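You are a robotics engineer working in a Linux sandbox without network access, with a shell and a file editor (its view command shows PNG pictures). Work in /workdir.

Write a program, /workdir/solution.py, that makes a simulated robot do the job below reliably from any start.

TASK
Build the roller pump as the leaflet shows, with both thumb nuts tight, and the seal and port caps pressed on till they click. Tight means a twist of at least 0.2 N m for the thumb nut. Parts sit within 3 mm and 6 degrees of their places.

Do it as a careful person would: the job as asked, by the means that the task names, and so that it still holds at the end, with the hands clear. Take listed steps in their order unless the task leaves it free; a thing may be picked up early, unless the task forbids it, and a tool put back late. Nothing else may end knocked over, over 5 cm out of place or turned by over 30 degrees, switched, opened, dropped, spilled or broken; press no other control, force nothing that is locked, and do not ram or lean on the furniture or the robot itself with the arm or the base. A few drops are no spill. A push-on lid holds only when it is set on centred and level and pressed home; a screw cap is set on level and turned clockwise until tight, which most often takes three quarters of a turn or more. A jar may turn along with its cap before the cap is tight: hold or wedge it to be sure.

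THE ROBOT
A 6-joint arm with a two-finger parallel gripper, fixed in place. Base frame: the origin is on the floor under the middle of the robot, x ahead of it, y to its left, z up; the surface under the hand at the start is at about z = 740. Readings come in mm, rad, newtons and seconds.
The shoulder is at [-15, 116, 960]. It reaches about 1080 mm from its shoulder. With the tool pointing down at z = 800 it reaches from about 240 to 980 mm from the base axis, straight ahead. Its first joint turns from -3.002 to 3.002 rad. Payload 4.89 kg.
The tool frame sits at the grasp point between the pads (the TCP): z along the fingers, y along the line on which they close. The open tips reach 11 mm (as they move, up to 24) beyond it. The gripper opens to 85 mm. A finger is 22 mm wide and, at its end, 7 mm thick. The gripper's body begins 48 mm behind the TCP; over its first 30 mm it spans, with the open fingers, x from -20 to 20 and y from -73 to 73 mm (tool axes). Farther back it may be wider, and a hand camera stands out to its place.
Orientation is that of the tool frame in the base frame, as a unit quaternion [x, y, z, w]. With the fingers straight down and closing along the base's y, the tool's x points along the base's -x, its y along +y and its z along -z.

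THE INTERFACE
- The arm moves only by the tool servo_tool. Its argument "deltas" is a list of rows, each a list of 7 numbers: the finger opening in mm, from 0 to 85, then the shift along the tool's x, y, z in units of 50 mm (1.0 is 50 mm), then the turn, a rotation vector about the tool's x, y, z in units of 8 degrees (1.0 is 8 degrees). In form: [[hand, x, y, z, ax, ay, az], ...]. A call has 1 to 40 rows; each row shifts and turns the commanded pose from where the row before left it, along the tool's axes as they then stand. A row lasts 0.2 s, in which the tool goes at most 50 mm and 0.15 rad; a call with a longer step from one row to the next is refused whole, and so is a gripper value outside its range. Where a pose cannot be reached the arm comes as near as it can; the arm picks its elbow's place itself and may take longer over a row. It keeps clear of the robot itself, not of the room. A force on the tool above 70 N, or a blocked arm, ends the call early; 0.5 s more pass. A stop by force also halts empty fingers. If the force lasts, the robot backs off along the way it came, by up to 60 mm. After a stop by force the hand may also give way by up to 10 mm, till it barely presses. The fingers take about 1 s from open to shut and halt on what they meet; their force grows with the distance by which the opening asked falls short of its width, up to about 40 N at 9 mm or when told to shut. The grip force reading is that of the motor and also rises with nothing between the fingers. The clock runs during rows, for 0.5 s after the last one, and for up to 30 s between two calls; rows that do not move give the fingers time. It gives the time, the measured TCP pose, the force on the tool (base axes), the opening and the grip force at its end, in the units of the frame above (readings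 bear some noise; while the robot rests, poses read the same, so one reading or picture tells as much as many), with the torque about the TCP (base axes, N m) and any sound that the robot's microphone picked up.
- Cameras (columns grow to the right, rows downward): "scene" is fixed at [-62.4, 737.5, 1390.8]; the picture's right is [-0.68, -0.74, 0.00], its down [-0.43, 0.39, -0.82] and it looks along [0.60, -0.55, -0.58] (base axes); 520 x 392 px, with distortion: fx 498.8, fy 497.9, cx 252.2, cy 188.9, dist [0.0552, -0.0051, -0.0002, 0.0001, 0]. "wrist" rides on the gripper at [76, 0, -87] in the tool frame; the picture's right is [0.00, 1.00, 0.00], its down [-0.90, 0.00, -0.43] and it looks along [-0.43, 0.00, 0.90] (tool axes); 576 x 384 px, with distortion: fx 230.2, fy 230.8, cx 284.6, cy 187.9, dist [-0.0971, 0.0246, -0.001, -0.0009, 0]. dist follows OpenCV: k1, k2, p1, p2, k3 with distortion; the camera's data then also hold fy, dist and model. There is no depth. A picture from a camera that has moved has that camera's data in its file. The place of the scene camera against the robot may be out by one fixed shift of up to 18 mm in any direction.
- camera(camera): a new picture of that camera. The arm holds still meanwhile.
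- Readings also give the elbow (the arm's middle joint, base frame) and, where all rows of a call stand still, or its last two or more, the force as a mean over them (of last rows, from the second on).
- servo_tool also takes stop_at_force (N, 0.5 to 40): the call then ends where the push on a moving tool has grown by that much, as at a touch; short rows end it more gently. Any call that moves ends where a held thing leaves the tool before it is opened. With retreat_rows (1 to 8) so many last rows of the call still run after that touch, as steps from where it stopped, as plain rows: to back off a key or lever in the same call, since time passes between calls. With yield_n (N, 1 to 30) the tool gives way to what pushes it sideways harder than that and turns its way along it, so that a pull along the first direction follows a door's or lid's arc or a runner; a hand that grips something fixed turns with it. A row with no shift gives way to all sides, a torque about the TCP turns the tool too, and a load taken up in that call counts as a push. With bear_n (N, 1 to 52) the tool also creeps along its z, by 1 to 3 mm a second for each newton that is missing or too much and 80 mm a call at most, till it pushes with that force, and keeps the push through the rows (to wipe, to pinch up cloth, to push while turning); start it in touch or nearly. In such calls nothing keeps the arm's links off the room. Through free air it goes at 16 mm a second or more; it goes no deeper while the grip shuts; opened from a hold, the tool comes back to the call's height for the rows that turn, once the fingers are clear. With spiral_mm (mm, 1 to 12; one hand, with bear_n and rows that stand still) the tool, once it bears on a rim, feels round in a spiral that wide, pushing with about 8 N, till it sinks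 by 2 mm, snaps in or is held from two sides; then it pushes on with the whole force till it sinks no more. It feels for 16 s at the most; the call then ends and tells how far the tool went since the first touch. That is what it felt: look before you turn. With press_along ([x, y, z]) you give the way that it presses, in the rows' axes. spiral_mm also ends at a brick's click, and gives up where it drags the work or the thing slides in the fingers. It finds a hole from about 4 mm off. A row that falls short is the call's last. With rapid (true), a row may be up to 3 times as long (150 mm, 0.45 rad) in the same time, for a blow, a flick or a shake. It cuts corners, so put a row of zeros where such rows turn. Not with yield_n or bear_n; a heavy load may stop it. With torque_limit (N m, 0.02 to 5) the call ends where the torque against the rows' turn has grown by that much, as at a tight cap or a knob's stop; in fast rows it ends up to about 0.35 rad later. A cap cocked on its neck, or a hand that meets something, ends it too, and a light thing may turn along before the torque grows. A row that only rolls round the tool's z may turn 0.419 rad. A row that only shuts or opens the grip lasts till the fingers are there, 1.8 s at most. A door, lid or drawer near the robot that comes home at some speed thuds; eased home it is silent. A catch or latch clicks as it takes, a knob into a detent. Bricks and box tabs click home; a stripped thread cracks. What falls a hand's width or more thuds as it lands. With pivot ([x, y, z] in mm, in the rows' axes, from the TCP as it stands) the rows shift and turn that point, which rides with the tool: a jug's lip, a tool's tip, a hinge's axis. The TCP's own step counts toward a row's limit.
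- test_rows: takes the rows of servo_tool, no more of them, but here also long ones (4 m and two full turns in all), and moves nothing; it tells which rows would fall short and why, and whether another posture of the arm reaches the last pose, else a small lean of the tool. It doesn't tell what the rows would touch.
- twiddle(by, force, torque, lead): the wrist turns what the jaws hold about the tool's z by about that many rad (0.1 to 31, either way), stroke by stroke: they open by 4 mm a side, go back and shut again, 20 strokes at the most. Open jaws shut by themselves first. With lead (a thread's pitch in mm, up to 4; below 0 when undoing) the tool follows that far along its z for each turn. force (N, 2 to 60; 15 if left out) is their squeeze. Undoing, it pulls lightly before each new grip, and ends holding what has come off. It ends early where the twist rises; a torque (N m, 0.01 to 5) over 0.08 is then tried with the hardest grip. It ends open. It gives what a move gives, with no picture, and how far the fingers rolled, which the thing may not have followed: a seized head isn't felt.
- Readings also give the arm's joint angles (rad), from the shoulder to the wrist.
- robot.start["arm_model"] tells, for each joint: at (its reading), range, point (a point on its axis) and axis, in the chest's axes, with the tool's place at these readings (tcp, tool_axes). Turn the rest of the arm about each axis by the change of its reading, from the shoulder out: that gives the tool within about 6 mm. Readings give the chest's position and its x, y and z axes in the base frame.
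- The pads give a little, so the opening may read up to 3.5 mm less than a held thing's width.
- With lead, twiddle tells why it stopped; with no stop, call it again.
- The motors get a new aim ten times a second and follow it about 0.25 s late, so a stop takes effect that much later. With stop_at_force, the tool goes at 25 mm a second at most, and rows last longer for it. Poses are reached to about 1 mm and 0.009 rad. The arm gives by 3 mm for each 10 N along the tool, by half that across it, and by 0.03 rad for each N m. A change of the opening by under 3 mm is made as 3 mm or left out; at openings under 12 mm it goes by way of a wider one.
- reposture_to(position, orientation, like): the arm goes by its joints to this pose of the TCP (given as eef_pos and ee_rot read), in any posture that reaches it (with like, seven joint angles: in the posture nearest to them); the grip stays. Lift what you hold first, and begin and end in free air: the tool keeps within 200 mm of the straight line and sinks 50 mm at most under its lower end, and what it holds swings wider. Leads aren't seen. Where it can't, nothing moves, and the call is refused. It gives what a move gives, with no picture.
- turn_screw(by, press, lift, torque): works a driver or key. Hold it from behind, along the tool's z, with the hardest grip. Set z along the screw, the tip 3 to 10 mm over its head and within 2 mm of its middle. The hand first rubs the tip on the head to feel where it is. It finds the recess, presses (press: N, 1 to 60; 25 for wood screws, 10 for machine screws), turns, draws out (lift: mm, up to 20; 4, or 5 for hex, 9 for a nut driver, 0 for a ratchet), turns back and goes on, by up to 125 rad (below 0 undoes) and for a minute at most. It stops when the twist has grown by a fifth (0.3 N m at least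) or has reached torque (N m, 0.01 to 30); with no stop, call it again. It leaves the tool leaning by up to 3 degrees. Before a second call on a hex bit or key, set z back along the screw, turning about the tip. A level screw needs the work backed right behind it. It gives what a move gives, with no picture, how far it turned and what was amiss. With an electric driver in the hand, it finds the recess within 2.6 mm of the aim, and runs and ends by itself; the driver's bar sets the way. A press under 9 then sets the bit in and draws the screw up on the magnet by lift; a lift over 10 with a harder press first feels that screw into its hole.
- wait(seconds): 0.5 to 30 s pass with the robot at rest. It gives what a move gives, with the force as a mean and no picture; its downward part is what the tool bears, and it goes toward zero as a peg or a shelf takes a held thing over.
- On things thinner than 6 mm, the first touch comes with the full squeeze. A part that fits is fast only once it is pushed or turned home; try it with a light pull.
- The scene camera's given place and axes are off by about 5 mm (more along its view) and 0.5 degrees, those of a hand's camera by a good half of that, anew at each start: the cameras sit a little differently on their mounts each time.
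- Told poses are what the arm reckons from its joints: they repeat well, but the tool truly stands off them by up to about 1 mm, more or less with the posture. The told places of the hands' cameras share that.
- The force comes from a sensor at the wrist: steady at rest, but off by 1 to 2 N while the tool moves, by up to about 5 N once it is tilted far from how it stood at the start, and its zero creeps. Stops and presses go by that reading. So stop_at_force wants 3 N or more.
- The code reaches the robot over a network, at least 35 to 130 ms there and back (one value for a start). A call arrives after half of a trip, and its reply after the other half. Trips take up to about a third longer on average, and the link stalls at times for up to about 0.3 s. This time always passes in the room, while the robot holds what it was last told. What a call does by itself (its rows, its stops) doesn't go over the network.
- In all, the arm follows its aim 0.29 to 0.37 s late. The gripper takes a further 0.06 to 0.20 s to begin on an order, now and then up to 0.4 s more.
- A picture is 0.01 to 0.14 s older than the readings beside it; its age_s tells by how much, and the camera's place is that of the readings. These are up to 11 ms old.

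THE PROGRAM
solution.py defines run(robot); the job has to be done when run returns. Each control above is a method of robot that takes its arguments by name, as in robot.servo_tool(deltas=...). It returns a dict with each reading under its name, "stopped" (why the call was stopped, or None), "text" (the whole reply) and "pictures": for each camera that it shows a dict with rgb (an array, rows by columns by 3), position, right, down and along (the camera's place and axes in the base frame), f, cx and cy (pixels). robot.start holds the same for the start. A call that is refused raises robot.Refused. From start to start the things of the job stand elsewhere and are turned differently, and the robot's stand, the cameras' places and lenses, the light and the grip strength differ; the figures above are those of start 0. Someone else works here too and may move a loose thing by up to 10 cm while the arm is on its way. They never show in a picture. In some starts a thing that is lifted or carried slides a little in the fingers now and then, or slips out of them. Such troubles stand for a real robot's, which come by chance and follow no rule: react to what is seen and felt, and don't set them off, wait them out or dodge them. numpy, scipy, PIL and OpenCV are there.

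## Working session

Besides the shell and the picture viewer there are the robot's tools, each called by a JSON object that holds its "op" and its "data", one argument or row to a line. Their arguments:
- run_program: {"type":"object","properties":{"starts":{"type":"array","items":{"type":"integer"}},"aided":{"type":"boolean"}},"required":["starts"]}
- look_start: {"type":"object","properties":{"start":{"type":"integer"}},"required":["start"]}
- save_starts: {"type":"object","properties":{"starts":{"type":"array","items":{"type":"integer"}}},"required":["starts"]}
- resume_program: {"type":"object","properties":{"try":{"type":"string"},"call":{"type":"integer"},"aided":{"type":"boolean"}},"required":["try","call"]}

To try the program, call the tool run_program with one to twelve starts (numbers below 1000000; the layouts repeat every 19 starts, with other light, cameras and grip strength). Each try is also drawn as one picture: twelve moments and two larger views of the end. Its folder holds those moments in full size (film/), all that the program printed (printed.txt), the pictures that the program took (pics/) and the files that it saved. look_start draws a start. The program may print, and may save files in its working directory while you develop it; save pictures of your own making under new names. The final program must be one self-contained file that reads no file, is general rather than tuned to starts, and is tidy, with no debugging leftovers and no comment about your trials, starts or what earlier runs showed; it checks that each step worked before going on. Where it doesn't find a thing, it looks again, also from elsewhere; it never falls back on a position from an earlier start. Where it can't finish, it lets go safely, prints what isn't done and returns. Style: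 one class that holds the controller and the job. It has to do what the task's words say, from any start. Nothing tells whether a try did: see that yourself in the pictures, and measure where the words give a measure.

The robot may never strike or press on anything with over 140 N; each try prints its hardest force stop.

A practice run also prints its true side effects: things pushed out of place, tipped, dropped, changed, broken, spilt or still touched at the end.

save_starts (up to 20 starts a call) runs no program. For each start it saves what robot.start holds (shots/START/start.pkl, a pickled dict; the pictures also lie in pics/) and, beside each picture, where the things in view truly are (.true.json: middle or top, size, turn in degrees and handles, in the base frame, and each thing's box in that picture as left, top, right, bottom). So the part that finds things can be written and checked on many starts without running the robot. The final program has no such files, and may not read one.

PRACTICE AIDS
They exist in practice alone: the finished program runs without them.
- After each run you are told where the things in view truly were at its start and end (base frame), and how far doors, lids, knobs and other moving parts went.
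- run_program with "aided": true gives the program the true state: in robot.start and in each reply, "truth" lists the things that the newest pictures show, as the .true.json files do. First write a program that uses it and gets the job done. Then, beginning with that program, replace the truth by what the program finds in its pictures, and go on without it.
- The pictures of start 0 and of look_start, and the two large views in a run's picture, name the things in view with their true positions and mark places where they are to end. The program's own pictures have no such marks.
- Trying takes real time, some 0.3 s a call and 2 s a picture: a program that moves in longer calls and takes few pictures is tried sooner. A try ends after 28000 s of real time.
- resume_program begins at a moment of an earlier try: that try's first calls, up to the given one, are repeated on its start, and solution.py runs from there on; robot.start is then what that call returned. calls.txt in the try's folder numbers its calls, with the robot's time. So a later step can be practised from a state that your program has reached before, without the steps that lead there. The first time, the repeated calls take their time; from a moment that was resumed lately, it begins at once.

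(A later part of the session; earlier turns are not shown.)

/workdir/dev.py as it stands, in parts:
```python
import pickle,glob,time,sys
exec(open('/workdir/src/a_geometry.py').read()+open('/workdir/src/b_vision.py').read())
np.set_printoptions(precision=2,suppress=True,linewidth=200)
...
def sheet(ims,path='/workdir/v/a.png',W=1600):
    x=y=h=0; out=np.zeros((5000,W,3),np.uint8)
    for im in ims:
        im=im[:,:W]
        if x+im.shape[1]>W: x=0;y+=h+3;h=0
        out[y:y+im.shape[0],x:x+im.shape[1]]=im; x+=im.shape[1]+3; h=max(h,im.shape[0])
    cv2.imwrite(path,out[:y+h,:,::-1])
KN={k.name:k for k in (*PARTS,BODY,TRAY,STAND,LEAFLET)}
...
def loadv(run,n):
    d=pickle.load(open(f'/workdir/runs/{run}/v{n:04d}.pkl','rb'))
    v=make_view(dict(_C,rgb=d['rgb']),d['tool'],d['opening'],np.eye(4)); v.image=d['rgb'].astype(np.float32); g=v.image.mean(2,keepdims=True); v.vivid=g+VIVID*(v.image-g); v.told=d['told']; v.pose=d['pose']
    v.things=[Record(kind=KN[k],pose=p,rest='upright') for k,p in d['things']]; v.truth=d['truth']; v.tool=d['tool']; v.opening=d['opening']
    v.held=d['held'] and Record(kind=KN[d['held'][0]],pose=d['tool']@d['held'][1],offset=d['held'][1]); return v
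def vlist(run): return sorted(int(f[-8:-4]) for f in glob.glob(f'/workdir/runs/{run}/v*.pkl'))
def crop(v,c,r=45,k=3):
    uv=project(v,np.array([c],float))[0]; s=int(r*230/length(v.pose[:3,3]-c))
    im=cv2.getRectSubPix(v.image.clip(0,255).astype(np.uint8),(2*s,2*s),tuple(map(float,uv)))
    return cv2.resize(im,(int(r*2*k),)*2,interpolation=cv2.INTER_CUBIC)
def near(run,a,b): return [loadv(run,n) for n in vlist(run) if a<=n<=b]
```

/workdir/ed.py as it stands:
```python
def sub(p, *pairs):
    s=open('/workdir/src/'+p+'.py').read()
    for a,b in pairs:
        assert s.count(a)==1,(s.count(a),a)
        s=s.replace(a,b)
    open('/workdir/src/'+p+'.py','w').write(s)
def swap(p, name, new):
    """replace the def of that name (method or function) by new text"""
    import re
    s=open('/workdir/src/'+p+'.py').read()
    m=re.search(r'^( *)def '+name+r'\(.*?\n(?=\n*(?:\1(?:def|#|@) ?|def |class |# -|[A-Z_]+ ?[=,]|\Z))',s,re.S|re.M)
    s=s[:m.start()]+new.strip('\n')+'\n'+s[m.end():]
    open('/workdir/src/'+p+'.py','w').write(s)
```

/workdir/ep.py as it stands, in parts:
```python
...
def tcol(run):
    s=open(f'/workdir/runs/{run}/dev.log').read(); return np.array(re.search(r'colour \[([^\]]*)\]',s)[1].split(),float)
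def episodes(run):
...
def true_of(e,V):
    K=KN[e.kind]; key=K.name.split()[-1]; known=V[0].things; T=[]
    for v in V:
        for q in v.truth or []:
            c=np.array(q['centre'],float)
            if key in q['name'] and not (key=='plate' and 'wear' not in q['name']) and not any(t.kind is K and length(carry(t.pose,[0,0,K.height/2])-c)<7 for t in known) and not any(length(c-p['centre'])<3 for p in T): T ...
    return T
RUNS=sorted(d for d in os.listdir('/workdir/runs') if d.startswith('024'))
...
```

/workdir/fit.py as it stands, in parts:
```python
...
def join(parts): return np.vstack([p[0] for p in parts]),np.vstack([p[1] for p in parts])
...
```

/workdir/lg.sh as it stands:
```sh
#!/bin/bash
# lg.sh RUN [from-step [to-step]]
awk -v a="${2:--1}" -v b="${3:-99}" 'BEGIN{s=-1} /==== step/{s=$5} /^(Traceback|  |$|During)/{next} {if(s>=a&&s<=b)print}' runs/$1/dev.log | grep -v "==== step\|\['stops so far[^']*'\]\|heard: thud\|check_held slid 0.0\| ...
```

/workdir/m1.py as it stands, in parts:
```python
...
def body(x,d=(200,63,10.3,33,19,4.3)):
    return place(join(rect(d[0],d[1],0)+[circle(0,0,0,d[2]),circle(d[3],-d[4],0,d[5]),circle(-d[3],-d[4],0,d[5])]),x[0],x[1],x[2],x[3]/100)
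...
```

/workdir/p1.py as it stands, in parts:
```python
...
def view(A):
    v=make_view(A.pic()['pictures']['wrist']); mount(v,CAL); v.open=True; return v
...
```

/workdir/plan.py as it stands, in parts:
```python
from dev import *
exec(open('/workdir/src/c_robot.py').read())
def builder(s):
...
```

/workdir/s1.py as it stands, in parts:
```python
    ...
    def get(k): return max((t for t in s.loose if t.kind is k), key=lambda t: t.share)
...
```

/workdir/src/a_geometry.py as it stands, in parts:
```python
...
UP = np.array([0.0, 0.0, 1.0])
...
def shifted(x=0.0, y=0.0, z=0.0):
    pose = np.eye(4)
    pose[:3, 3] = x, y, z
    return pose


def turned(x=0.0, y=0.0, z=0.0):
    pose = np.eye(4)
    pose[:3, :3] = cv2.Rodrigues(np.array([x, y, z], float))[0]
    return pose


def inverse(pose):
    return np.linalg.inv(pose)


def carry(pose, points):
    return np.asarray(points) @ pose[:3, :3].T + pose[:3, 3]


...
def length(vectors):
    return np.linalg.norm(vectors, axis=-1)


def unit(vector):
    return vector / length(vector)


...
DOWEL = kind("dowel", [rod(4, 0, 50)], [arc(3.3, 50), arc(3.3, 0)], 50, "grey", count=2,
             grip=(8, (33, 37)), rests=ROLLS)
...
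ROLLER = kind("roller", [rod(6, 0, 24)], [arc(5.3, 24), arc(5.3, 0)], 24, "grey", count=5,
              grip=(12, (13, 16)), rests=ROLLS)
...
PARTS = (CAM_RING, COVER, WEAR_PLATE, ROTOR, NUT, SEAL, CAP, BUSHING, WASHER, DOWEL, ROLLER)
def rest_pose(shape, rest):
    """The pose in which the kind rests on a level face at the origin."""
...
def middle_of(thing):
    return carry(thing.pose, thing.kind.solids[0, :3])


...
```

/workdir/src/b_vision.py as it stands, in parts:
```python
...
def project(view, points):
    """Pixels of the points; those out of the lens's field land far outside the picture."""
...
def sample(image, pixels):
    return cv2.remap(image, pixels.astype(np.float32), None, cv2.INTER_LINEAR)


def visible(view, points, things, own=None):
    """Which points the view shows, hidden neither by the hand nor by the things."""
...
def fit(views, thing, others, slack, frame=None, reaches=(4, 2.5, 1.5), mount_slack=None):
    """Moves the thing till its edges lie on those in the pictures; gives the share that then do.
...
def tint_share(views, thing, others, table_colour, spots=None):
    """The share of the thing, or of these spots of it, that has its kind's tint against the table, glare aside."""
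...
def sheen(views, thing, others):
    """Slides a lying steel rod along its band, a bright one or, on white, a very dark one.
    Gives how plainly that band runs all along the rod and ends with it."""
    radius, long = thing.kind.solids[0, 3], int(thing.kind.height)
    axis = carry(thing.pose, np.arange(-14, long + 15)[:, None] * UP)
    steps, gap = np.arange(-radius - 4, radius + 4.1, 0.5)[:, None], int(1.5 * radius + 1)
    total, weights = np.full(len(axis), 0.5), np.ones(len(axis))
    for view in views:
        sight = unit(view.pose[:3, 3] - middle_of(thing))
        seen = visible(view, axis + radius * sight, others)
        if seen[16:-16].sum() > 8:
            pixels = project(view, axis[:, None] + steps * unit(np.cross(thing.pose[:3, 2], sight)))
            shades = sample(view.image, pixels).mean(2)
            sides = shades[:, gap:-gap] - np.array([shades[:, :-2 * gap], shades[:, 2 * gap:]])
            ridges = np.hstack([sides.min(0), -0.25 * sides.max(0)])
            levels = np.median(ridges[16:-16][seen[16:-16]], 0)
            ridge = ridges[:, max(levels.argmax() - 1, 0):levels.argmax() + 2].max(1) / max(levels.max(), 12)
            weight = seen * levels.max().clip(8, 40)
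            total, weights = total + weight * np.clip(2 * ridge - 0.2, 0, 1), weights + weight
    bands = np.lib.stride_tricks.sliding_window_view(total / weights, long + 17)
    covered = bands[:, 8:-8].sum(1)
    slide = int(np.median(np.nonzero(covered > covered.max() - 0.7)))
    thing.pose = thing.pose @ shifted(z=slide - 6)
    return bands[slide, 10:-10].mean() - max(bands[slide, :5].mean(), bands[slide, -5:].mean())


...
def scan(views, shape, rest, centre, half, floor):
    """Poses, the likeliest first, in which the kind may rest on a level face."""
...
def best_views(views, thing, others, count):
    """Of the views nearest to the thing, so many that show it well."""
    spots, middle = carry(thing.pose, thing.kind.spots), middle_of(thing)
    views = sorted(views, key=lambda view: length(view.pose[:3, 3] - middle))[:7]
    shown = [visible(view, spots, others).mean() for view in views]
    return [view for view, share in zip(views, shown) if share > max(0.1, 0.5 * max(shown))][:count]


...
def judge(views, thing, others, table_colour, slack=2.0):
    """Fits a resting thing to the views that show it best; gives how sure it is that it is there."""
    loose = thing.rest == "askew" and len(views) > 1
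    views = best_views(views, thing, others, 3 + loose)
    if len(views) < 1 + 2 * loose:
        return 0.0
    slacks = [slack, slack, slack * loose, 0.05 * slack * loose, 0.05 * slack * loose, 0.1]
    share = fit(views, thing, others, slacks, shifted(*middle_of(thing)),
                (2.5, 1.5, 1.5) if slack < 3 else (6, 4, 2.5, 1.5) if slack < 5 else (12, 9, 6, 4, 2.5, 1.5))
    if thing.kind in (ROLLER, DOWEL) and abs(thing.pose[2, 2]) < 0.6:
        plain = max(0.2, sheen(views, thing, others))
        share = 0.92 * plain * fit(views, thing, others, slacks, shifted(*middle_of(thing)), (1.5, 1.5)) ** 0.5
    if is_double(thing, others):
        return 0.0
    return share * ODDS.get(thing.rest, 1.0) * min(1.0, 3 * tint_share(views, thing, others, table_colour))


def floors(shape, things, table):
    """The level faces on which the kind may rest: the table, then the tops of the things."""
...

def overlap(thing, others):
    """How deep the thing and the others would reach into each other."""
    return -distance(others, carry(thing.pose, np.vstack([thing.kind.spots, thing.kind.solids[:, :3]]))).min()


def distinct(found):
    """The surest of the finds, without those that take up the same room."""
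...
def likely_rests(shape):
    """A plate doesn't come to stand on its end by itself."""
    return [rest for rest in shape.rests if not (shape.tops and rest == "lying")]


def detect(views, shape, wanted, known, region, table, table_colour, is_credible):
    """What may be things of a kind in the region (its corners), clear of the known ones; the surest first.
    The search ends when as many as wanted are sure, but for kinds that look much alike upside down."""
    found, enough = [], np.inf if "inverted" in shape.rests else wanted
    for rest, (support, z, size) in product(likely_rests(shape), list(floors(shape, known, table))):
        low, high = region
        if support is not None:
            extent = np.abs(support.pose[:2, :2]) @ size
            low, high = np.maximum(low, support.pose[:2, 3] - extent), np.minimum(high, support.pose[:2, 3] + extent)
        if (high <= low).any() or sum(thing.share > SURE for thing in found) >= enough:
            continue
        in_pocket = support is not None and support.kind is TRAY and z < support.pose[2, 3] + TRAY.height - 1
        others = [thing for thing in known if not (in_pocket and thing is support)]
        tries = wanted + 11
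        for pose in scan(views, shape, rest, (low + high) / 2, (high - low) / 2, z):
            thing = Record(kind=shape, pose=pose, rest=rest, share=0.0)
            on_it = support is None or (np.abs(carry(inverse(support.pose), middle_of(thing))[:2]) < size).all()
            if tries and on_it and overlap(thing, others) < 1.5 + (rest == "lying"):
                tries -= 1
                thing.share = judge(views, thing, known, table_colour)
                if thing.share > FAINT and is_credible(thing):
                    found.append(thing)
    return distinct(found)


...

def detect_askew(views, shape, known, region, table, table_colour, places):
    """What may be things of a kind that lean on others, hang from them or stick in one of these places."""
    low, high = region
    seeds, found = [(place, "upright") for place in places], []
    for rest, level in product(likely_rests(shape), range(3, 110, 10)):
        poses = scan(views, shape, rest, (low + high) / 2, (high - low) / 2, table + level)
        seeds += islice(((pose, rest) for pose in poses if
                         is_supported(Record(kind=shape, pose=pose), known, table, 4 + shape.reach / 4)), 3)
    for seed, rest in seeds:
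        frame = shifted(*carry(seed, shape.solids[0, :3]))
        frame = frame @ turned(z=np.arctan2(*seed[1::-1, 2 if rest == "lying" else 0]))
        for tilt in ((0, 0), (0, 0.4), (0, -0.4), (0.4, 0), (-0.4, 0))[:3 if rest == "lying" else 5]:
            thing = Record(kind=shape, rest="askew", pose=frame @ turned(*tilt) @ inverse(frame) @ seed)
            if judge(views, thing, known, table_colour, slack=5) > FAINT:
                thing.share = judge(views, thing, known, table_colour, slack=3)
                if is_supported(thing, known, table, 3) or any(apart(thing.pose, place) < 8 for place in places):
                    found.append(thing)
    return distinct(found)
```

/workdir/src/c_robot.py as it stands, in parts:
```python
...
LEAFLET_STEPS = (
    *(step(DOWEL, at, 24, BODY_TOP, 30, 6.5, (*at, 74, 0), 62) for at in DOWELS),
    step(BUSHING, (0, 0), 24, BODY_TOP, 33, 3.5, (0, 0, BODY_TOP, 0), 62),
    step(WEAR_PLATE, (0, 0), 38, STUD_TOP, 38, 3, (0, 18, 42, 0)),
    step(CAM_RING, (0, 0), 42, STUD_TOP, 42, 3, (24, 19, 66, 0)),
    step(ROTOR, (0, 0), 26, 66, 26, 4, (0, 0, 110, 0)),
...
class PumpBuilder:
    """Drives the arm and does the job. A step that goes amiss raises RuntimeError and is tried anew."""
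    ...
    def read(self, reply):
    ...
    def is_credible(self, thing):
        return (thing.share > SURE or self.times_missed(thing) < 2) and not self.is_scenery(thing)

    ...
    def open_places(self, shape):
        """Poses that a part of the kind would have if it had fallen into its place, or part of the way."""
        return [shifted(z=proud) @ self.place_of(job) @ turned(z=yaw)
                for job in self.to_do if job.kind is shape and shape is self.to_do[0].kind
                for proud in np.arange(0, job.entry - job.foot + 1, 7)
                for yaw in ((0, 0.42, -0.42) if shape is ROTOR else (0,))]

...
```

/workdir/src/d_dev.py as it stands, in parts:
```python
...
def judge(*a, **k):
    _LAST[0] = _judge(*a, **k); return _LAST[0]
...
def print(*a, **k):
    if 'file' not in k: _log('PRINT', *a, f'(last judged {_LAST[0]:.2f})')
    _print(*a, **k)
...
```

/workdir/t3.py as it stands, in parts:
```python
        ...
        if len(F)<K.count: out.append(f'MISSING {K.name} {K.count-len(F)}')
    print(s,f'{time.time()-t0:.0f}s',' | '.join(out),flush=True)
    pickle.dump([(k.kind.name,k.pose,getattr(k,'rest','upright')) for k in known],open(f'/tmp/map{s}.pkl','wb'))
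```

{"op": "run_program", "data": {
  "starts": [51,52],
  "aided": true
}}

```text
start 51: the program ran to its end; ended at 943 s after 343 calls; force stops 0; side effects: none; picture: runs/025_start51/film.png
truly, at the start (base frame, mm): bronze bushing middle [734.0, 544.0, 747.0], turned 66.0 degrees; pump dowel middle [800.0, 463.0, 773.0], turned -90.0 degrees; pump dowel middle [800.0, 287.0, 773.0], turned -90.0 degrees; pump rotor middle [665.0, 469.0, 782.0], turned 110.0 degrees; pump roller middle [755.0, 167.0, 752.0], turned -81.0 degrees; pump roller middle [902.0, 494.0, 752.0], turned -121.0 degrees; pump roller middle [923.0, 208.0, 752.0], turned 134.0 degrees; pump roller middle [740.0, 31.0, 752.0], turned 47.0 degrees; pump roller middle [694.0, 402.0, 752.0], turned 134.0 degrees; brass wear plate middle [684.0, -97.0, 756.0], turned -69.0 degrees; cam ring middle [720.0, 106.0, 752.0], turned -12.0 degrees; pump cover middle [1080.0, -123.0, 748.0], turned 93.0 degrees; thick washer middle [717.0, -183.0, 756.0], turned -69.0 degrees; thick washer middle [734.0, -230.0, 756.0], turned -69.0 degrees; thumb nut middle [848.0, -348.0, 747.0], turned 21.0 degrees; port cap middle [845.0, -140.0, 749.0], turned -77.0 degrees
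truly, at the end (base frame, mm): bronze bushing middle [700.0, 525.0, 747.0], turned 66.0 degrees; pump dowel middle [796.0, 371.0, 764.0], turned -5.0 degrees; pump dowel middle [800.0, 287.0, 773.0], turned -90.0 degrees; pump rotor middle [665.0, 469.0, 782.0], turned 110.0 degrees; pump roller middle [755.0, 167.0, 752.0], turned -81.0 degrees; pump roller middle [902.0, 494.0, 752.0], turned -121.0 degrees; pump roller middle [740.0, 31.0, 752.0], turned 47.0 degrees; pump roller middle [694.0, 402.0, 752.0], turned 134.0 degrees; brass wear plate middle [684.0, -97.0, 756.0], turned -69.0 degrees; cam ring middle [690.0, 114.0, 752.0], turned -13.0 degrees; pump cover middle [680.0, 220.0, 748.0], turned 150.0 degrees; thick washer middle [760.0, -20.0, 742.0], turned -54.0 degrees; thick washer middle [734.0, -229.0, 756.0], turned -69.0 degrees; thumb nut middle [848.0, -348.0, 747.0], turned 21.0 degrees; port cap middle [845.0, -140.0, 749.0], turned -77.0 degrees; thumb nut middle [780.0, -47.0, 747.0], turned -96.0 degrees

start 52: the program ran to its end; ended at 813 s after 316 calls; force stops 0; side effects: none; picture: runs/025_start52/film.png
truly, at the start (base frame, mm): bronze bushing middle [610.0, 549.0, 747.0], turned 58.0 degrees; pump dowel middle [724.0, 580.0, 773.0], turned -89.0 degrees; pump dowel middle [727.0, 404.0, 773.0], turned -89.0 degrees; pump rotor middle [587.0, 303.0, 782.0], turned 171.0 degrees; pump roller middle [524.0, 309.0, 752.0], turned -114.0 degrees; pump roller middle [552.0, 373.0, 752.0], turned 113.0 degrees; pump roller middle [808.0, 501.0, 752.0], turned -37.0 degrees; pump roller middle [805.0, 283.0, 760.0], turned -66.0 degrees; pump roller middle [843.0, 520.0, 752.0], turned -130.0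 degrees; brass wear plate middle [591.0, -24.0, 756.0], turned -75.0 degrees; cam ring middle [884.0, -188.0, 752.0], turned -87.0 degrees; pump cover middle [599.0, 183.0, 748.0], turned 79.0 degrees; thick washer middle [615.0, -113.0, 756.0], turned -75.0 degrees; thick washer middle [628.0, -161.0, 756.0], turned -75.0 degrees; thumb nut middle [781.0, -55.0, 747.0], turned 17.0 degrees; port cap middle [707.0, -309.0, 749.0], turned 7.0 degrees
truly, at the end (base frame, mm): bronze bushing middle [600.0, 585.0, 747.0], turned 58.0 degrees; pump dowel middle [671.0, 248.0, 744.0], turned -153.0 degrees; pump dowel middle [727.0, 404.0, 773.0], turned -89.0 degrees; pump rotor middle [587.0, 303.0, 782.0], turned 171.0 degrees; pump roller middle [524.0, 309.0, 752.0], turned -114.0 degrees; pump roller middle [552.0, 373.0, 752.0], turned 113.0 degrees; pump roller middle [808.0, 501.0, 752.0], turned -37.0 degrees; pump roller middle [843.0, 520.0, 752.0], turned -130.0 degrees; brass wear plate middle [591.0, -24.0, 756.0], turned -75.0 degrees; cam ring middle [839.0, -256.0, 752.0], turned -87.0 degrees; pump cover middle [580.0, 200.0, 748.0], turned 30.0 degrees; thick washer middle [700.0, -79.0, 742.0], turned -75.0 degrees; thick washer middle [659.0, 65.0, 742.0], turned -60.0 degrees; thumb nut middle [781.0, -55.0, 747.0], turned 17.0 degrees; port cap middle [707.0, -309.0, 749.0], turned 7.0 degrees; thumb nut middle [860.0, 120.0, 747.0], turned -49.0 degrees
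```

```bash
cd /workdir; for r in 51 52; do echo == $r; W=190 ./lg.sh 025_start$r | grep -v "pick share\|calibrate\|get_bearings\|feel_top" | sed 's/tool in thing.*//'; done
```

```text
== 51
[77] look_closer roller [902 496 751] 0.65 tilt 0 (truth d [-0 -2 1] tilt 0)
[81] look_closer roller [694 402 751] 0.57 tilt 0 (truth d [ 0 -0 1] tilt 0)
[85] look_closer roller [923 209 751] 0.54 tilt 0 (truth d [-0 -1 1] tilt 0)
[89] look_closer roller lying [1078 -121 757] 0.27 tilt 90 (truth d [-155 329 -5] tilt 0)
[93] look_closer roller lying [695 -38 759] 0.10 tilt 90 (truth d [45 69 -7] tilt 0)
[97] look_closer roller [ 597 -516 751] 0.03 tilt 0 (truth d [143 547 1] tilt 0)
[97] survey [860 101] 21 spots for None, 19 loose, lacking []: roller [923 209 751] 0.54
[97] #### scenario cover
[97] plan_grip cover [1079 -123 745] 0.87 NONE
[102] drag True cover [1001 -106 745] 0.87 F [-0.1, 0.8, -1.0]
[118] look_closer cover [1003 -106 745] 0.90 tilt 0 (truth d [-1 -1 1] tilt 0)
[118] survey [1001 -106] 6 spots for cover, 19 loose, lacking []: roller [923 209 751] 0.54
[118] plan_grip cover [1003 -106 745] 0.90 NONE
[123] drag True cover [961 -39 745] 0.90 F [0.2, 0.7, -1.5]
[139] look_closer cover [965 -46 745] 0.89 tilt 0 (truth d [ 0 -1 1] tilt 0)
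[139] survey [961 -39] 6 spots for cover, 19 loose, lacking []: roller [924 208 751] 0.54
[139] plan_grip cover [965 -46 745] 0.89 lean 0 w 55 +16 
[159] look_closer cover [680 221 745] 0.92 tilt 0 (truth d [-0 -1 1] tilt 0)
[159] #### scenario washer
[159] plan_grip washer [ 717 -182 755] 0.84 lean 0 w 22 +16 
[187] look_closer washer [798 30 741] 0.72 tilt 0 (truth d [-1 -0 1] tilt 0)
[187] survey [797 31] 6 spots for washer, 19 loose, lacking []: roller [924 208 751] 0.54
[191] drag True washer [742 -25 741] 0.72 F [0.4, 0.0, -0.9]
[207] look_closer washer [742 -26 741] 0.80 tilt 0 (truth d [-1 -0 1] tilt 0)
[207] survey [742 -25] 6 spots for washer, 19 loose, lacking []: roller [924 208 751] 0.54
[207] DRAGGED washer True from [798 30 741] hand [-56 -56 0] thing [-56 -56 0]
[207] #### scenario washer again
[207] plan_grip washer [742 -26 741] 0.80 lean 0 w 22 +16 
[223] look_closer washer [761 -19 741] 0.76 tilt 0 (truth d [-1 -1 1] tilt 0)
[223] #### scenario dowel
[223] plan_grip dowel [800 464 772] 0.72 lean 0 w 8 +16 
[235] LOST dowel at [-225 -65 157] in body; body [860 101]
[235] SCEN FAIL RuntimeError('the dowel slipped')
[236] #### scenario nut
[252] look_closer dowel lying [794 373 763] 0.58 tilt 90 (truth d [ 2 -2 1] tilt 90)
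[256] look_closer dowel [647 226 776] 0.05 tilt 0 (truth d [153 61 -3] tilt 0)
[264] look_closer dowel askew [664 462 804] 0.18 tilt 23 (truth d [132 -91 -40] tilt 90)
[268] look_closer dowel [793 289 772] 0.11 tilt 0 (truth d [ 7 -2 1] tilt 0)
[268] survey [795 333] 6 spots for dowel, 19 loose, lacking []: roller [923 209 751] 0.54 | dowel lying [794 373 763] 0.58
[268] plan_grip thumb nut [ 918 -154 749] 0.82 lean 0 w 27 +16 
[287] insert foot 89.7 (release 86) off [-0.1 0.3] F [0.3, 0.7, -0.2]
[288] reply twiddle ['by', 'lead', 'torque'] ['fingers rolled: 12.008', 'strokes: 5', [860.8, 57.2, 856.7]] w 40.9 F [1.1, 0.4, -0.3]
[289] under True 87.30021177112951
[289] plan_grip thumb nut stuck [860 57 837] 1.00 lean 0 w 27 +16 
[296] reply twiddle ['by', 'lead'] ['fingers rolled: -13.561', 'strokes: 7', [860.5, 57.0, 861.2]] w 40.9 F [0.8, 0.3, 0.2]
[297] reply twiddle ['by', 'lead'] ['fingers rolled: -4.887', 'strokes: 3', [860.4, 57.3, 865.9]] w 26.8 F [0.9, 0.3, -0.6]
[300] LOST thumb nut at [195 -58 148] in body; body [860 101]
[300] SCEN FAIL RuntimeError('the thumb nut slipped')
[301] #### scenario ring
[305] drag True cam ring [682 116 751] 0.92 F [0.4, 0.5, -0.7]
[321] look_closer thumb nut inverted [781 -47 744] 0.71 tilt 180 (truth d [ 67 -301 0] tilt 0)
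[321] survey [803 -94] 6 spots for thumb nut, 19 loose, lacking []: roller [923 209 751] 0.54 | dowel lying [794 373 763] 0.58 | thumb nut inverted [781 -47 744] 0.71
[321] DRAGGED cam ring True from [720 107 751] hand [-38 9 0] thing [-30 7 0]
[321] #### scenario bushing
[325] drag True bushing [699 526 746] 0.86 F [0.9, 0.6, -0.5]
[341] look_closer bushing [700 526 746] 0.88 tilt 0 (truth d [-0 -1 1] tilt 0)
[341] survey [699 526] 6 spots for bushing, 19 loose, lacking []: roller [923 209 751] 0.54 | dowel lying [794 373 763] 0.58 | thumb nut inverted [781 -47 744] 0.71
[341] DRAGGED bushing True from [734 545 746] hand [-35 -20 0] thing [-34 -20 0]
[343] END
== 52
[75] survey [760 200] 21 spots for None, 19 loose, lacking []: 
[75] #### scenario cover
[75] plan_grip cover [599 183 745] 0.96 lean 0 w 55 +16 
[92] look_closer cover [580 200 745] 0.98 tilt 0 (truth d [0 0 1] tilt 0)
[92] #### scenario washer
[92] plan_grip washer [ 627 -161 755] 0.87 lean 0 w 22 +16 
[123] look_closer washer [697 130 741] 0.79 tilt 0 (truth d [ 0 -0 1] tilt 0)
[123] survey [697 130] 6 spots for washer, 19 loose, lacking []: 
[128] drag True washer [657 62 741] 0.79 F [0.2, 0.3, -0.7]
[144] look_closer washer [659 65 741] 0.82 tilt 0 (truth d [0 0 1] tilt 0)
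[144] survey [657 62] 6 spots for washer, 19 loose, lacking []: 
[144] DRAGGED washer True from [697 130 741] hand [-40 -68 0] thing [-38 -66 -0]
[144] #### scenario washer again
[144] plan_grip washer [ 615 -113 755] 0.86 lean 0 w 22 +16 
[161] look_closer washer [700 -79 741] 0.85 tilt 0 (truth d [-0 0 1] tilt 0)
[161] #### scenario dowel
[161] plan_grip dowel [724 579 772] 0.81 lean 0 w 8 +16 
[194] look_closer dowel askew [696 226 737] 0.62 tilt 90 (truth d [1 0 7] tilt 90)
[198] look_closer dowel [721 399 772] 0.37 tilt 0 (truth d [6 5 1] tilt 0)
[202] look_closer dowel [560 23 782] 0.13 tilt 0 (truth d [137 203 -38] tilt 90)
[206] look_closer dowel [724 389 772] 0.10 tilt 0 (truth d [ 3 15 1] tilt 0)
[206] survey [685 226] 6 spots for dowel, 19 loose, lacking []: dowel askew [696 226 737] 0.62
[211] drag True dowel askew [662 246 737] 0.62 F [0.2, 0.1, -0.6]
[227] look_closer dowel lying [671 245 743] 0.43 tilt 90 (truth d [-0 3 1] tilt 90)
[231] look_closer dowel [724 396 772] 0.15 tilt 0 (truth d [3 8 1] tilt 0)
[235] look_closer dowel [720 404 772] 0.20 tilt 0 (truth d [7 0 1] tilt 0)
[239] look_closer dowel [782 91 772] 0.09 tilt 0 (truth d [-111 157 -28] tilt 90)
[239] survey [662 246] 6 spots for dowel, 19 loose, lacking []: dowel lying [671 245 743] 0.43
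[239] DRAGGED dowel True from [696 226 737] hand [-34 20 0] thing [-25 20 6]
[239] #### scenario nut
[239] plan_grip thumb nut [759 7 749] 0.93 lean 0 w 27 +16 
[253] insert foot 89.6 (release 86) off [0 0] F [0.3, 0.3, 0.3]
[254] reply twiddle ['by', 'lead', 'torque'] ['fingers rolled: 12.008', 'strokes: 6', [759.9, 156.5, 857.8]] w 40.9 F [-0.2, 0.3, -0.1]
[255] under True 87.19987714796468
[255] plan_grip thumb nut stuck [760 156 836] 1.00 lean 0 w 27 +16 
[262] reply twiddle ['by', 'lead'] ['fingers rolled: -15.184', 'strokes: 6', [760.5, 155.7, 864.8]] w 26.7 F [-0.1, 0.1, -0.7]
[273] look_closer thumb nut [860 120 749] 0.92 tilt 0 (truth d [ -79 -175 0] tilt 0)
[273] #### scenario ring
[277] drag True cam ring [ 845 -179 751] 0.99 F [0.2, 0.3, -0.8]
[293] look_closer cam ring [ 839 -256 751] 0.99 tilt 0 (truth d [0 0 1] tilt 0)
[293] survey [ 845 -179] 6 spots for cam ring, 19 loose, lacking []: dowel lying [671 245 743] 0.43
[293] DRAGGED cam ring True from [ 884 -188 751] hand [-39 9 0] thing [-45 -68 -0]
[293] #### scenario bushing
[298] drag True bushing [600 587 746] 0.98 F [0.2, 0.3, -0.6]
[314] look_closer bushing [600 585 746] 0.98 tilt 0 (truth d [-0 0 1] tilt 0)
[314] survey [600 587] 6 spots for bushing, 19 loose, lacking []: dowel lying [671 245 743] 0.43
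[314] DRAGGED bushing True from [610 549 746] hand [-9 38 0] thing [-10 36 -0]
[316] END
```

```bash
cd /workdir && cat > x.py <<'EOF'
from ep import *
run='025_start52'; ims=[]; tc=tcol(run)
for a,b,c in ((170,194,(697,226,744)),(211,227,(671,248,744))):
    V=near(run,a,b); c=np.array(c,float); known=V[-1].things
    W=[v for v in V if visible(v,c[None],[]).all()][-6:]
    P=scan(V,DOWEL,'lying',c[:2],np.array([20,20]),known[0].pose[2,3]); t=Record(kind=DOWEL,pose=P[0],rest='lying')
    for vs in [V[:-4] if a==170 else V[:-2], V[-4:] if a==170 else V[-2:]]+[[v] for v in W]:
        u=Record(kind=DOWEL,pose=t.pose,rest='lying'); j=judge(vs,u,known,tc); bv=best_views(vs,u,known,3)
        print(len(vs),round(j,2),middle_of(u).round(1),'sheen',round(sheen(bv,Record(kind=DOWEL,pose=u.pose),known),2),'fit',round(fit(bv,Record(kind=DOWEL,pose=u.pose),known,[2,2,0,0,0,.1],reaches=(1.5,1.5)),2),round(tint_share(bv,u,known,tc),2))
    ims+=[crop(v,c,42,3) for v in W]+[np.zeros((252,252,3),np.uint8)]*(6-len(W))
sheet(ims,W=1550)
EOF
python3 x.py
```

```text
6 0.79 [697.5 226.5 743.2] sheen 0.99 fit 0.82 1.0
4 0.53 [696.4 225.4 743.2] sheen 0.94 fit 0.43 1.0
1 0.69 [696.5 225.7 743.2] sheen 0.95 fit 0.58 1.0
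1 0.47 [696.9 224.8 743.2] sheen 0.8 fit 0.35 1.0
1 0.21 [697.1 223.6 743.2] sheen 0.8 fit 0.08 1.0
1 0.77 [697.  226.6 743.2] sheen 0.98 fit 0.72 1.0
1 0.2 [697.8 222.5 743.2] sheen 0.82 fit 0.04 1.0
1 0.76 [697.6 225.1 743.2] sheen 0.98 fit 0.66 1.0
6 0.75 [669.3 246.4 743.2] sheen 0.99 fit 0.61 1.0
2 0.62 [669.5 246.7 743.2] sheen 0.99 fit 0.54 1.0
1 0.3 [669.2 246.1 743.2] sheen 0.59 fit 0.53 1.0
1 0.68 [669.9 247.1 743.2] sheen 0.86 fit 0.56 1.0
1 0.66 [669.  247.3 743.2] sheen 0.98 fit 0.53 1.0
1 0.19 [668.6 249.3 743.2] sheen 0.29 fit 0.49 1.0
1 0.63 [669.3 247.3 743.2] sheen 0.98 fit 0.55 1.0
1 0.67 [669.3 246.2 743.2] sheen 0.98 fit 0.55 1.0
```

View /workdir/v/a.png

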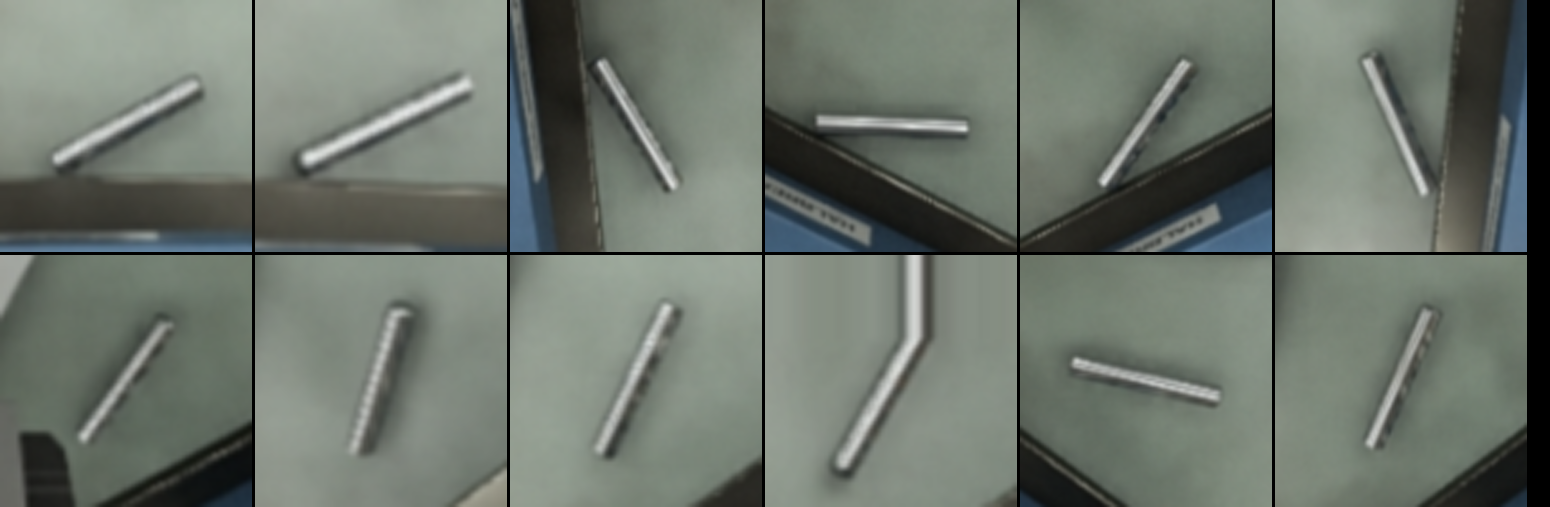

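```bash
cd /workdir && cat > x.py <<'EOF'
from ed import *
sub('b_vision',
('''        sight = unit(view.pose[:3, 3] - middle_of(thing))
        seen = visible(view, axis + radius * sight, others)
        if seen[16:-16].sum() > 8:
            pixels = project(view, axis[:, None] + steps * unit(np.cross(thing.pose[:3, 2], sight)))
            shades = sample(view.image, pixels).mean(2)
''','''        across = unit(np.cross(thing.pose[:3, 2], view.pose[:3, 3] - middle_of(thing)))
        crest = axis + radius * np.cross(across, thing.pose[:3, 2])
        seen = visible(view, crest, others)
        if seen[16:-16].sum() > 8:
            shades = sample(view.image, project(view, crest[:, None] + steps * across)).mean(2)
'''),
('''        share = 0.92 * plain * fit(views, thing, others, slacks, shifted(*middle_of(thing)), (1.5, 1.5)) ** 0.5
''','''        share = max(share, fit(views, thing, others, slacks, shifted(*middle_of(thing)), (2.5, 1.5)))
        share = 0.92 * plain * np.sqrt(share)
'''))
EOF
python3 x.py && cat > t19.py <<'EOF'
# lying steel rods: judge on groups of views near the truth
from ep import *
import collections
R=collections.defaultdict(list)
for run in RUNS+['025_start51','025_start52']:
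    tc=tcol(run); done=[]
    for e in episodes(run):
        K=KN[e.kind]
        if K not in (DOWEL,ROLLER) or e.count>6: continue
        V=[loadv(run,n) for n in e.ids]; T=[q for q in true_of(e,V) if 85<q.get('tilt',0)<95]
        if not T or any(length(np.array(T[0]['centre'])-d)<2 for d in done): continue
        c=np.array(T[0]['centre']); done.append(c); known=V[-1].things; z=c[2]-K.solids[0,3]-0.5
        P=scan(V[:6],K,'lying',c[:2],np.array([8,8]),z)
        if not P: print('no seed',run,e.n); continue
        o=[]
        for name,vs in [('grid',V[:6])]+[('one',[v]) for v in V if length(v.pose[:3,3]-c)<235 and visible(v,c[None],known).all()]:
            u=Record(kind=K,pose=P[0],rest='lying'); j=judge(vs,u,known,tc,2 if name=='grid' else 3); d=(middle_of(u)-c)@u.pose[:3,:3]
            R[name].append((j,abs(d[2]),abs(d[1]))); o.append(f'{j:.2f}({d[2]:.0f},{d[1]:.0f})')
        print(run[-2:],e.n,K.name,' '.join(o))
for k,v in R.items(): print(k,np.percentile(v,[10,50,90],axis=0).T.round(2).tolist())
EOF
python3 t19.py
```

```text
38 152 dowel 0.69(-0,1) 0.76(0,-1) 0.54(-1,2)
39 587 roller 0.79(1,-1) 0.74(1,0) 0.44(0,-3)
39 620 roller 0.51(0,0) 0.37(0,-1) 0.71(-0,-0) 0.59(-0,-1) 0.77(-0,-1) 0.72(1,-1) 0.77(1,-1)
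40 125 dowel 0.59(-0,2) 0.57(1,2) 0.67(-1,3)
42 105 dowel 0.68(0,-1) 0.58(1,1) 0.72(-1,-1)
42 228 dowel 0.66(1,1) 0.52(1,0) 0.60(0,1)
43 109 dowel 0.75(0,0) 0.77(0,1) 0.57(0,-0) 0.82(0,-0) 0.52(0,-1)
43 217 dowel 0.53(-0,0) 0.45(1,1) 0.45(0,2) 0.48(1,2) 0.50(-0,1)
44 162 dowel 0.63(0,-0)
45 104 dowel 0.70(-0,1) 0.75(-0,0) 0.76(0,0)
47 118 dowel 0.64(-1,1) 0.51(-0,2) 0.48(2,1)
47 280 dowel 0.75(0,-1) 0.76(0,-1) 0.76(0,-0) 0.71(0,-0)
47 615 roller 0.71(-0,-1) 0.69(-0,-0) 0.67(-0,-0) 0.74(0,-1) 0.60(0,-0)
51 268 dowel 0.46(2,2) 0.17(1,2) 0.45(2,2) 0.67(2,2) 0.26(2,1) 0.64(-1,2) 0.66(1,2)
52 206 dowel 0.74(0,2) 0.65(-0,2) 0.60(0,1) 0.70(-1,2) 0.63(-0,1)
52 239 dowel 0.78(-0,-0) 0.61(-1,1) 0.55(-1,1)
grid [[0.52, 0.68, 0.76], [0.08, 0.32, 0.85], [0.25, 0.59, 1.87]]
one [[0.45, 0.63, 0.76], [0.06, 0.46, 1.36], [0.11, 0.83, 2.18]]
```

```bash
cd /workdir && cat > x.py <<'EOF'
from ed import *
sub('b_vision',
('''def detect_askew(''','''def level_off(thing, known, table):
    """Gives a thing that seems askew the plain rest that it all but has, on the face right under it."""
    axis, middle, shape = thing.pose[:3, 2], middle_of(thing), thing.kind
    for rest, (support, z, size) in product(likely_rests(shape), list(floors(shape, known, table))):
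        resting = rest_pose(shape, rest)
        tilt = np.cross(axis, unit(axis * [1, 1, 0] + 1e-9) if rest == "lying" else resting[:3, 2])
        sunk = z + carry(resting, shape.solids[0, :3])[2] - middle[2]
        if (abs(axis[2] - resting[2, 2]) < 0.5 and length(tilt) * shape.reach < 3 and is_over(thing, support, size)
                and abs(sunk) < (4 if rest == "lying" else 2)):
            thing.rest, thing.pose = rest, shifted(*middle + sunk * UP) @ turned(*tilt) @ shifted(*-middle) @ thing.pose
            return


def detect_askew('''),
('''                    found.append(thing)
    return distinct(found)
''' + "", '''                    found.append(thing)
    return distinct(found)
''') if 0 else ('''def overlap(thing, others):''','''def is_over(thing, support, size):
    return support is None or (np.abs(carry(inverse(support.pose), middle_of(thing))[:2]) < size).all()


def overlap(thing, others):'''),
('''            on_it = support is None or (np.abs(carry(inverse(support.pose), middle_of(thing))[:2]) < size).all()
            if tries and on_it and overlap''','''            if tries and is_over(thing, support, size) and overlap'''),
('''< 8 for place in places):
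                    found.append(thing)
''','''< 8 for place in places):
                    level_off(thing, known, table)
                    found.append(thing)
'''))
EOF
python3 x.py && cat > t20.py <<'EOF'
# the whole search (without look_closer) on recorded episodes
from ep import *
exec(open('/workdir/src/c_robot.py').read())
part=int(sys.argv[1]); E=[]
for run in RUNS+['025_start51','025_start52']:
    for e in episodes(run):
        e.key=(run,e.kind,e.step) if run<'025' else e.n
        if e.count==6 and not any(x.key==e.key for x in E): E.append(e)
OLD={}
for e in E[part::2]:
    t0=time.time(); V=[loadv(e.run,n) for n in e.ids]; K=KN[e.kind]; G=V[:e.count]; known=V[e.count-1].things
    b=PumpBuilder.__new__(PumpBuilder); b.body=known[0]; b.table=known[0].pose[2,3]; b.table_colour=tcol(e.run); b.misses=[]; b.fixed=known; b.loose=[]; b.to_do=list(LEAFLET_STEPS[max(e.step,0):])
    if e.run not in OLD:
        after=loadv(e.run,[n for n in vlist(e.run) if n>e.stock[-1]][0]).things
        OLD={e.run:Record(views=[loadv(e.run,n) for n in e.stock[:21]],fixtures=[k for k in after if k.kind not in PARTS],parts=[(k.kind,middle_of(k)) for k in after])}
    b.stock=OLD[e.run]
    region=(e.centre+[-75,-130]-110,e.centre+[75,130]+130); sc=(region,b.table,b.table_colour)
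    F=distinct(detect(G,K,1,known,*sc,b.is_credible)+detect_askew(G,K,known,*sc,b.open_places(K)))
    F=[f for f in F if b.is_credible(f)]; T=true_of(e,V); o=[]
    for f in F[:3]:
        c=carry(f.pose,[0,0,K.height/2]); q=min(T,key=lambda q:length(c-q['centre']),default=None); d=length(c-q['centre']) if q else 99
        o.append(f"{f.rest[:3]} {f.share:.2f} "+(f"OK d{d:.0f} t{np.degrees(np.arccos(f.pose[2,2].clip(-1,1))):.0f}/{q.get('tilt',0)}" if d<8 else str(carry(inverse(b.body.pose),c).round(0).astype(int).tolist()).replace(' ','')))
    print(e.run[-2:],e.n,K.name,len(T),' | '.join(o),f'{time.time()-t0:.0f}s',flush=True)
EOF
export OMP_NUM_THREADS=1 OPENBLAS_NUM_THREADS=1; (python3 t20.py 0 > /tmp/c0.txt 2>&1 &) ; timeout 570 python3 t20.py 1 > /tmp/c1.txt 2>&1; cat /tmp/c0.txt /tmp/c1.txt | wc -l
```

```text
54
```

```bash
while pgrep -f t20.py >/dev/null; do sleep 3; done; cat /tmp/c0.txt /tmp/c1.txt | sort -n -k1,1 -k2,2 | sed 's/0\././g' | cut -c1-150
```

```text
38 152 dowel 1 lyi .68 OK d1 t90/90 | upr .55 [-194,-128,45] | upr .47 [-198,-168,45] 21s
38 427 bushing 1 upr .88 OK d1 t0/0 | ask .33 [83,0,48] 18s
38 495 wear plate 1 ask .75 OK d1 t23/23 | ask .37 [3,5,29] 20s
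38 603 cam ring 1 ask .89 OK d1 t174/173 34s
38 707 rotor 1 ask .76 OK d1 t0/0 | lyi .42 [182,-122,19] | lyi .33 [-100,-37,27] 31s
39 188 bushing 1 ask .83 OK d1 t42/44 | lyi .57 [205,-185,10] | lyi .38 [217,-185,28] 18s
39 302 cam ring 1 upr .44 OK d4 t0/0 32s
39 434 rotor 1 lyi .65 OK d1 t90/90 27s
39 587 roller 1 lyi .79 OK d1 t90/90 | ask .48 [15,-2,74] | ask .47 [0,-2,120] 26s
39 709 roller 1 upr .83 OK d0 t0/0 | ask .52 [-13,-8,56] | ask .45 [-8,15,74] 20s
39 788 cover 1 inv .94 OK d1 t180/180 | ask .42 [2,3,70] | upr .39 [242,-158,22] 35s
39 898 washer 1 ask .82 OK d0 t23/154 | upr .58 [2,2,80] | ask .43 [83,0,51] 13s
40 125 dowel 1 lyi .59 OK d3 t90/90 | upr .42 [-166,-158,33] | upr .37 [-163,-117,33] 23s
42 105 dowel 1 lyi .71 OK d1 t90/90 | upr .37 [-186,-57,45] | upr .37 [-93,-171,49] 20s
42 228 dowel 1 lyi .68 OK d2 t90/90 | upr .50 [161,-143,39] | upr .39 [155,-146,43] 18s
42 318 bushing 1 upr .97 OK d1 t0/0 8s
42 388 wear plate 1 ask .87 OK d1 t4/5 22s
42 467 rotor 1 upr .74 OK d1 t0/0 33s
43 109 dowel 1 lyi .74 OK d1 t90/90 9s
43 217 dowel 1 lyi .60 [183,-145,18] | ask .45 [-293,-189,29] | ask .34 [-198,-50,44] 15s
44 162 dowel 1 lyi .44 [178,-175,18] | lyi .34 [173,-175,10] | ask .29 [91,-4,75] 22s
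45 104 dowel 1 lyi .69 OK d1 t90/90 | upr .52 [-207,-175,33] | upr .50 [-174,-163,45] 24s
45 161 dowel 1 lyi .60 OK d1 t90/90 | upr .52 [135,-196,43] | upr .37 [203,-190,39] 19s
45 284 bushing 1 upr .91 OK d1 t0/0 | ask .34 [156,-3,24] | ask .31 [-36,10,62] 25s
45 615 rotor 1 upr .83 OK d1 t0/0 | ask .35 [-68,225,61] 11s
46 172 bushing 1 upr .85 OK d1 t0/0 14s
46 234 wear plate 1 upr .94 OK d1 t0/0 11s
46 289 cam ring 1 ask .87 OK d1 t11/11 | ask .45 [0,0,30] 37s
46 427 roller 1 ask .65 [-8,8,53] | upr .52 [-184,-111,32] | ask .52 [-11,-6,55] 24s
46 642 roller 1 ask .76 [-265,163,44] | lyi .51 OK d1 t90/82 | upr .45 [-8,11,78] 21s
46 760 cover 1 inv .94 OK d1 t180/180 | inv .29 [279,-171,22] 11s
46 950 seal 0 ask .81 [98,114,13] 25s
46 1075 port cap 1 upr .62 OK d2 t0/90 | ask .50 [45,2,92] | ask .40 [-45,-3,91] 37s
47 118 dowel 1 lyi .63 OK d2 t90/90 | ask .39 [228,-179,39] | upr .34 [-209,-124,33] 15s
47 197 dowel 1 upr .68 [37,-29,63] | upr .56 [285,-321,25] | upr .33 [328,-322,25] 9s
47 383 bushing 1 lyi .76 OK d1 t90/90 | lyi .46 [83,0,48] 16s
47 521 rotor 1 upr .72 OK d1 t0/0 24s
47 615 roller 1 lyi .72 OK d1 t90/89 | ask .43 [0,-16,75] | ask .40 [49,10,82] 24s
47 710 roller 1 lyi .69 OK d1 t90/89 | ask .50 [-116,-47,14] | upr .41 [-311,-121,32] 10s
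47 855 cover 1 upr .96 OK d1 t0/0 | ask .42 [4,-1,65] | ask .30 [2,-1,85] 42s
47 948 thumb nut 0 upr .81 [178,-30,8] 30s
49 149 dowel 1 upr .83 OK d2 t0/0 | upr .49 [-38,1,63] | upr .43 [-125,65,25] 17s
49 222 bushing 1 upr .92 OK d2 t0/0 | ask .52 [94,196,39] 15s
49 305 wear plate 1 upr .97 OK d2 t0/0 18s
49 384 cam ring 1 upr .99 OK d2 t0/0 36s
49 434 rotor 1 upr .77 OK d2 t0/0 29s
51 118 cover 1 upr .87 OK d1 t0/0 | ask .33 [0,181,49] 19s
51 139 cover 1 upr .88 OK d1 t0/0 | ask .31 [63,-5,72] | ask .29 [27,169,62] 34s
51 187 washer 1 upr .75 OK d1 t0/0 6s
51 207 washer 1 upr .86 OK d1 t0/0 6s
51 268 dowel 1 lyi .47 OK d3 t90/90 | upr .44 [-126,-213,37] | ask .36 [-358,-196,66] 18s
51 341 bushing 1 upr .85 OK d1 t0/0 6s
52 144 washer 1 upr .87 OK d1 t0/0 | ask .75 [-1,-184,11] 6s
52 239 dowel 1 lyi .62 OK d1 t90/90 | upr .51 [-196,-36,33] | upr .40 [-204,-41,33] 19s
52 314 bushing 1 upr .94 OK d1 t0/0 8s
```

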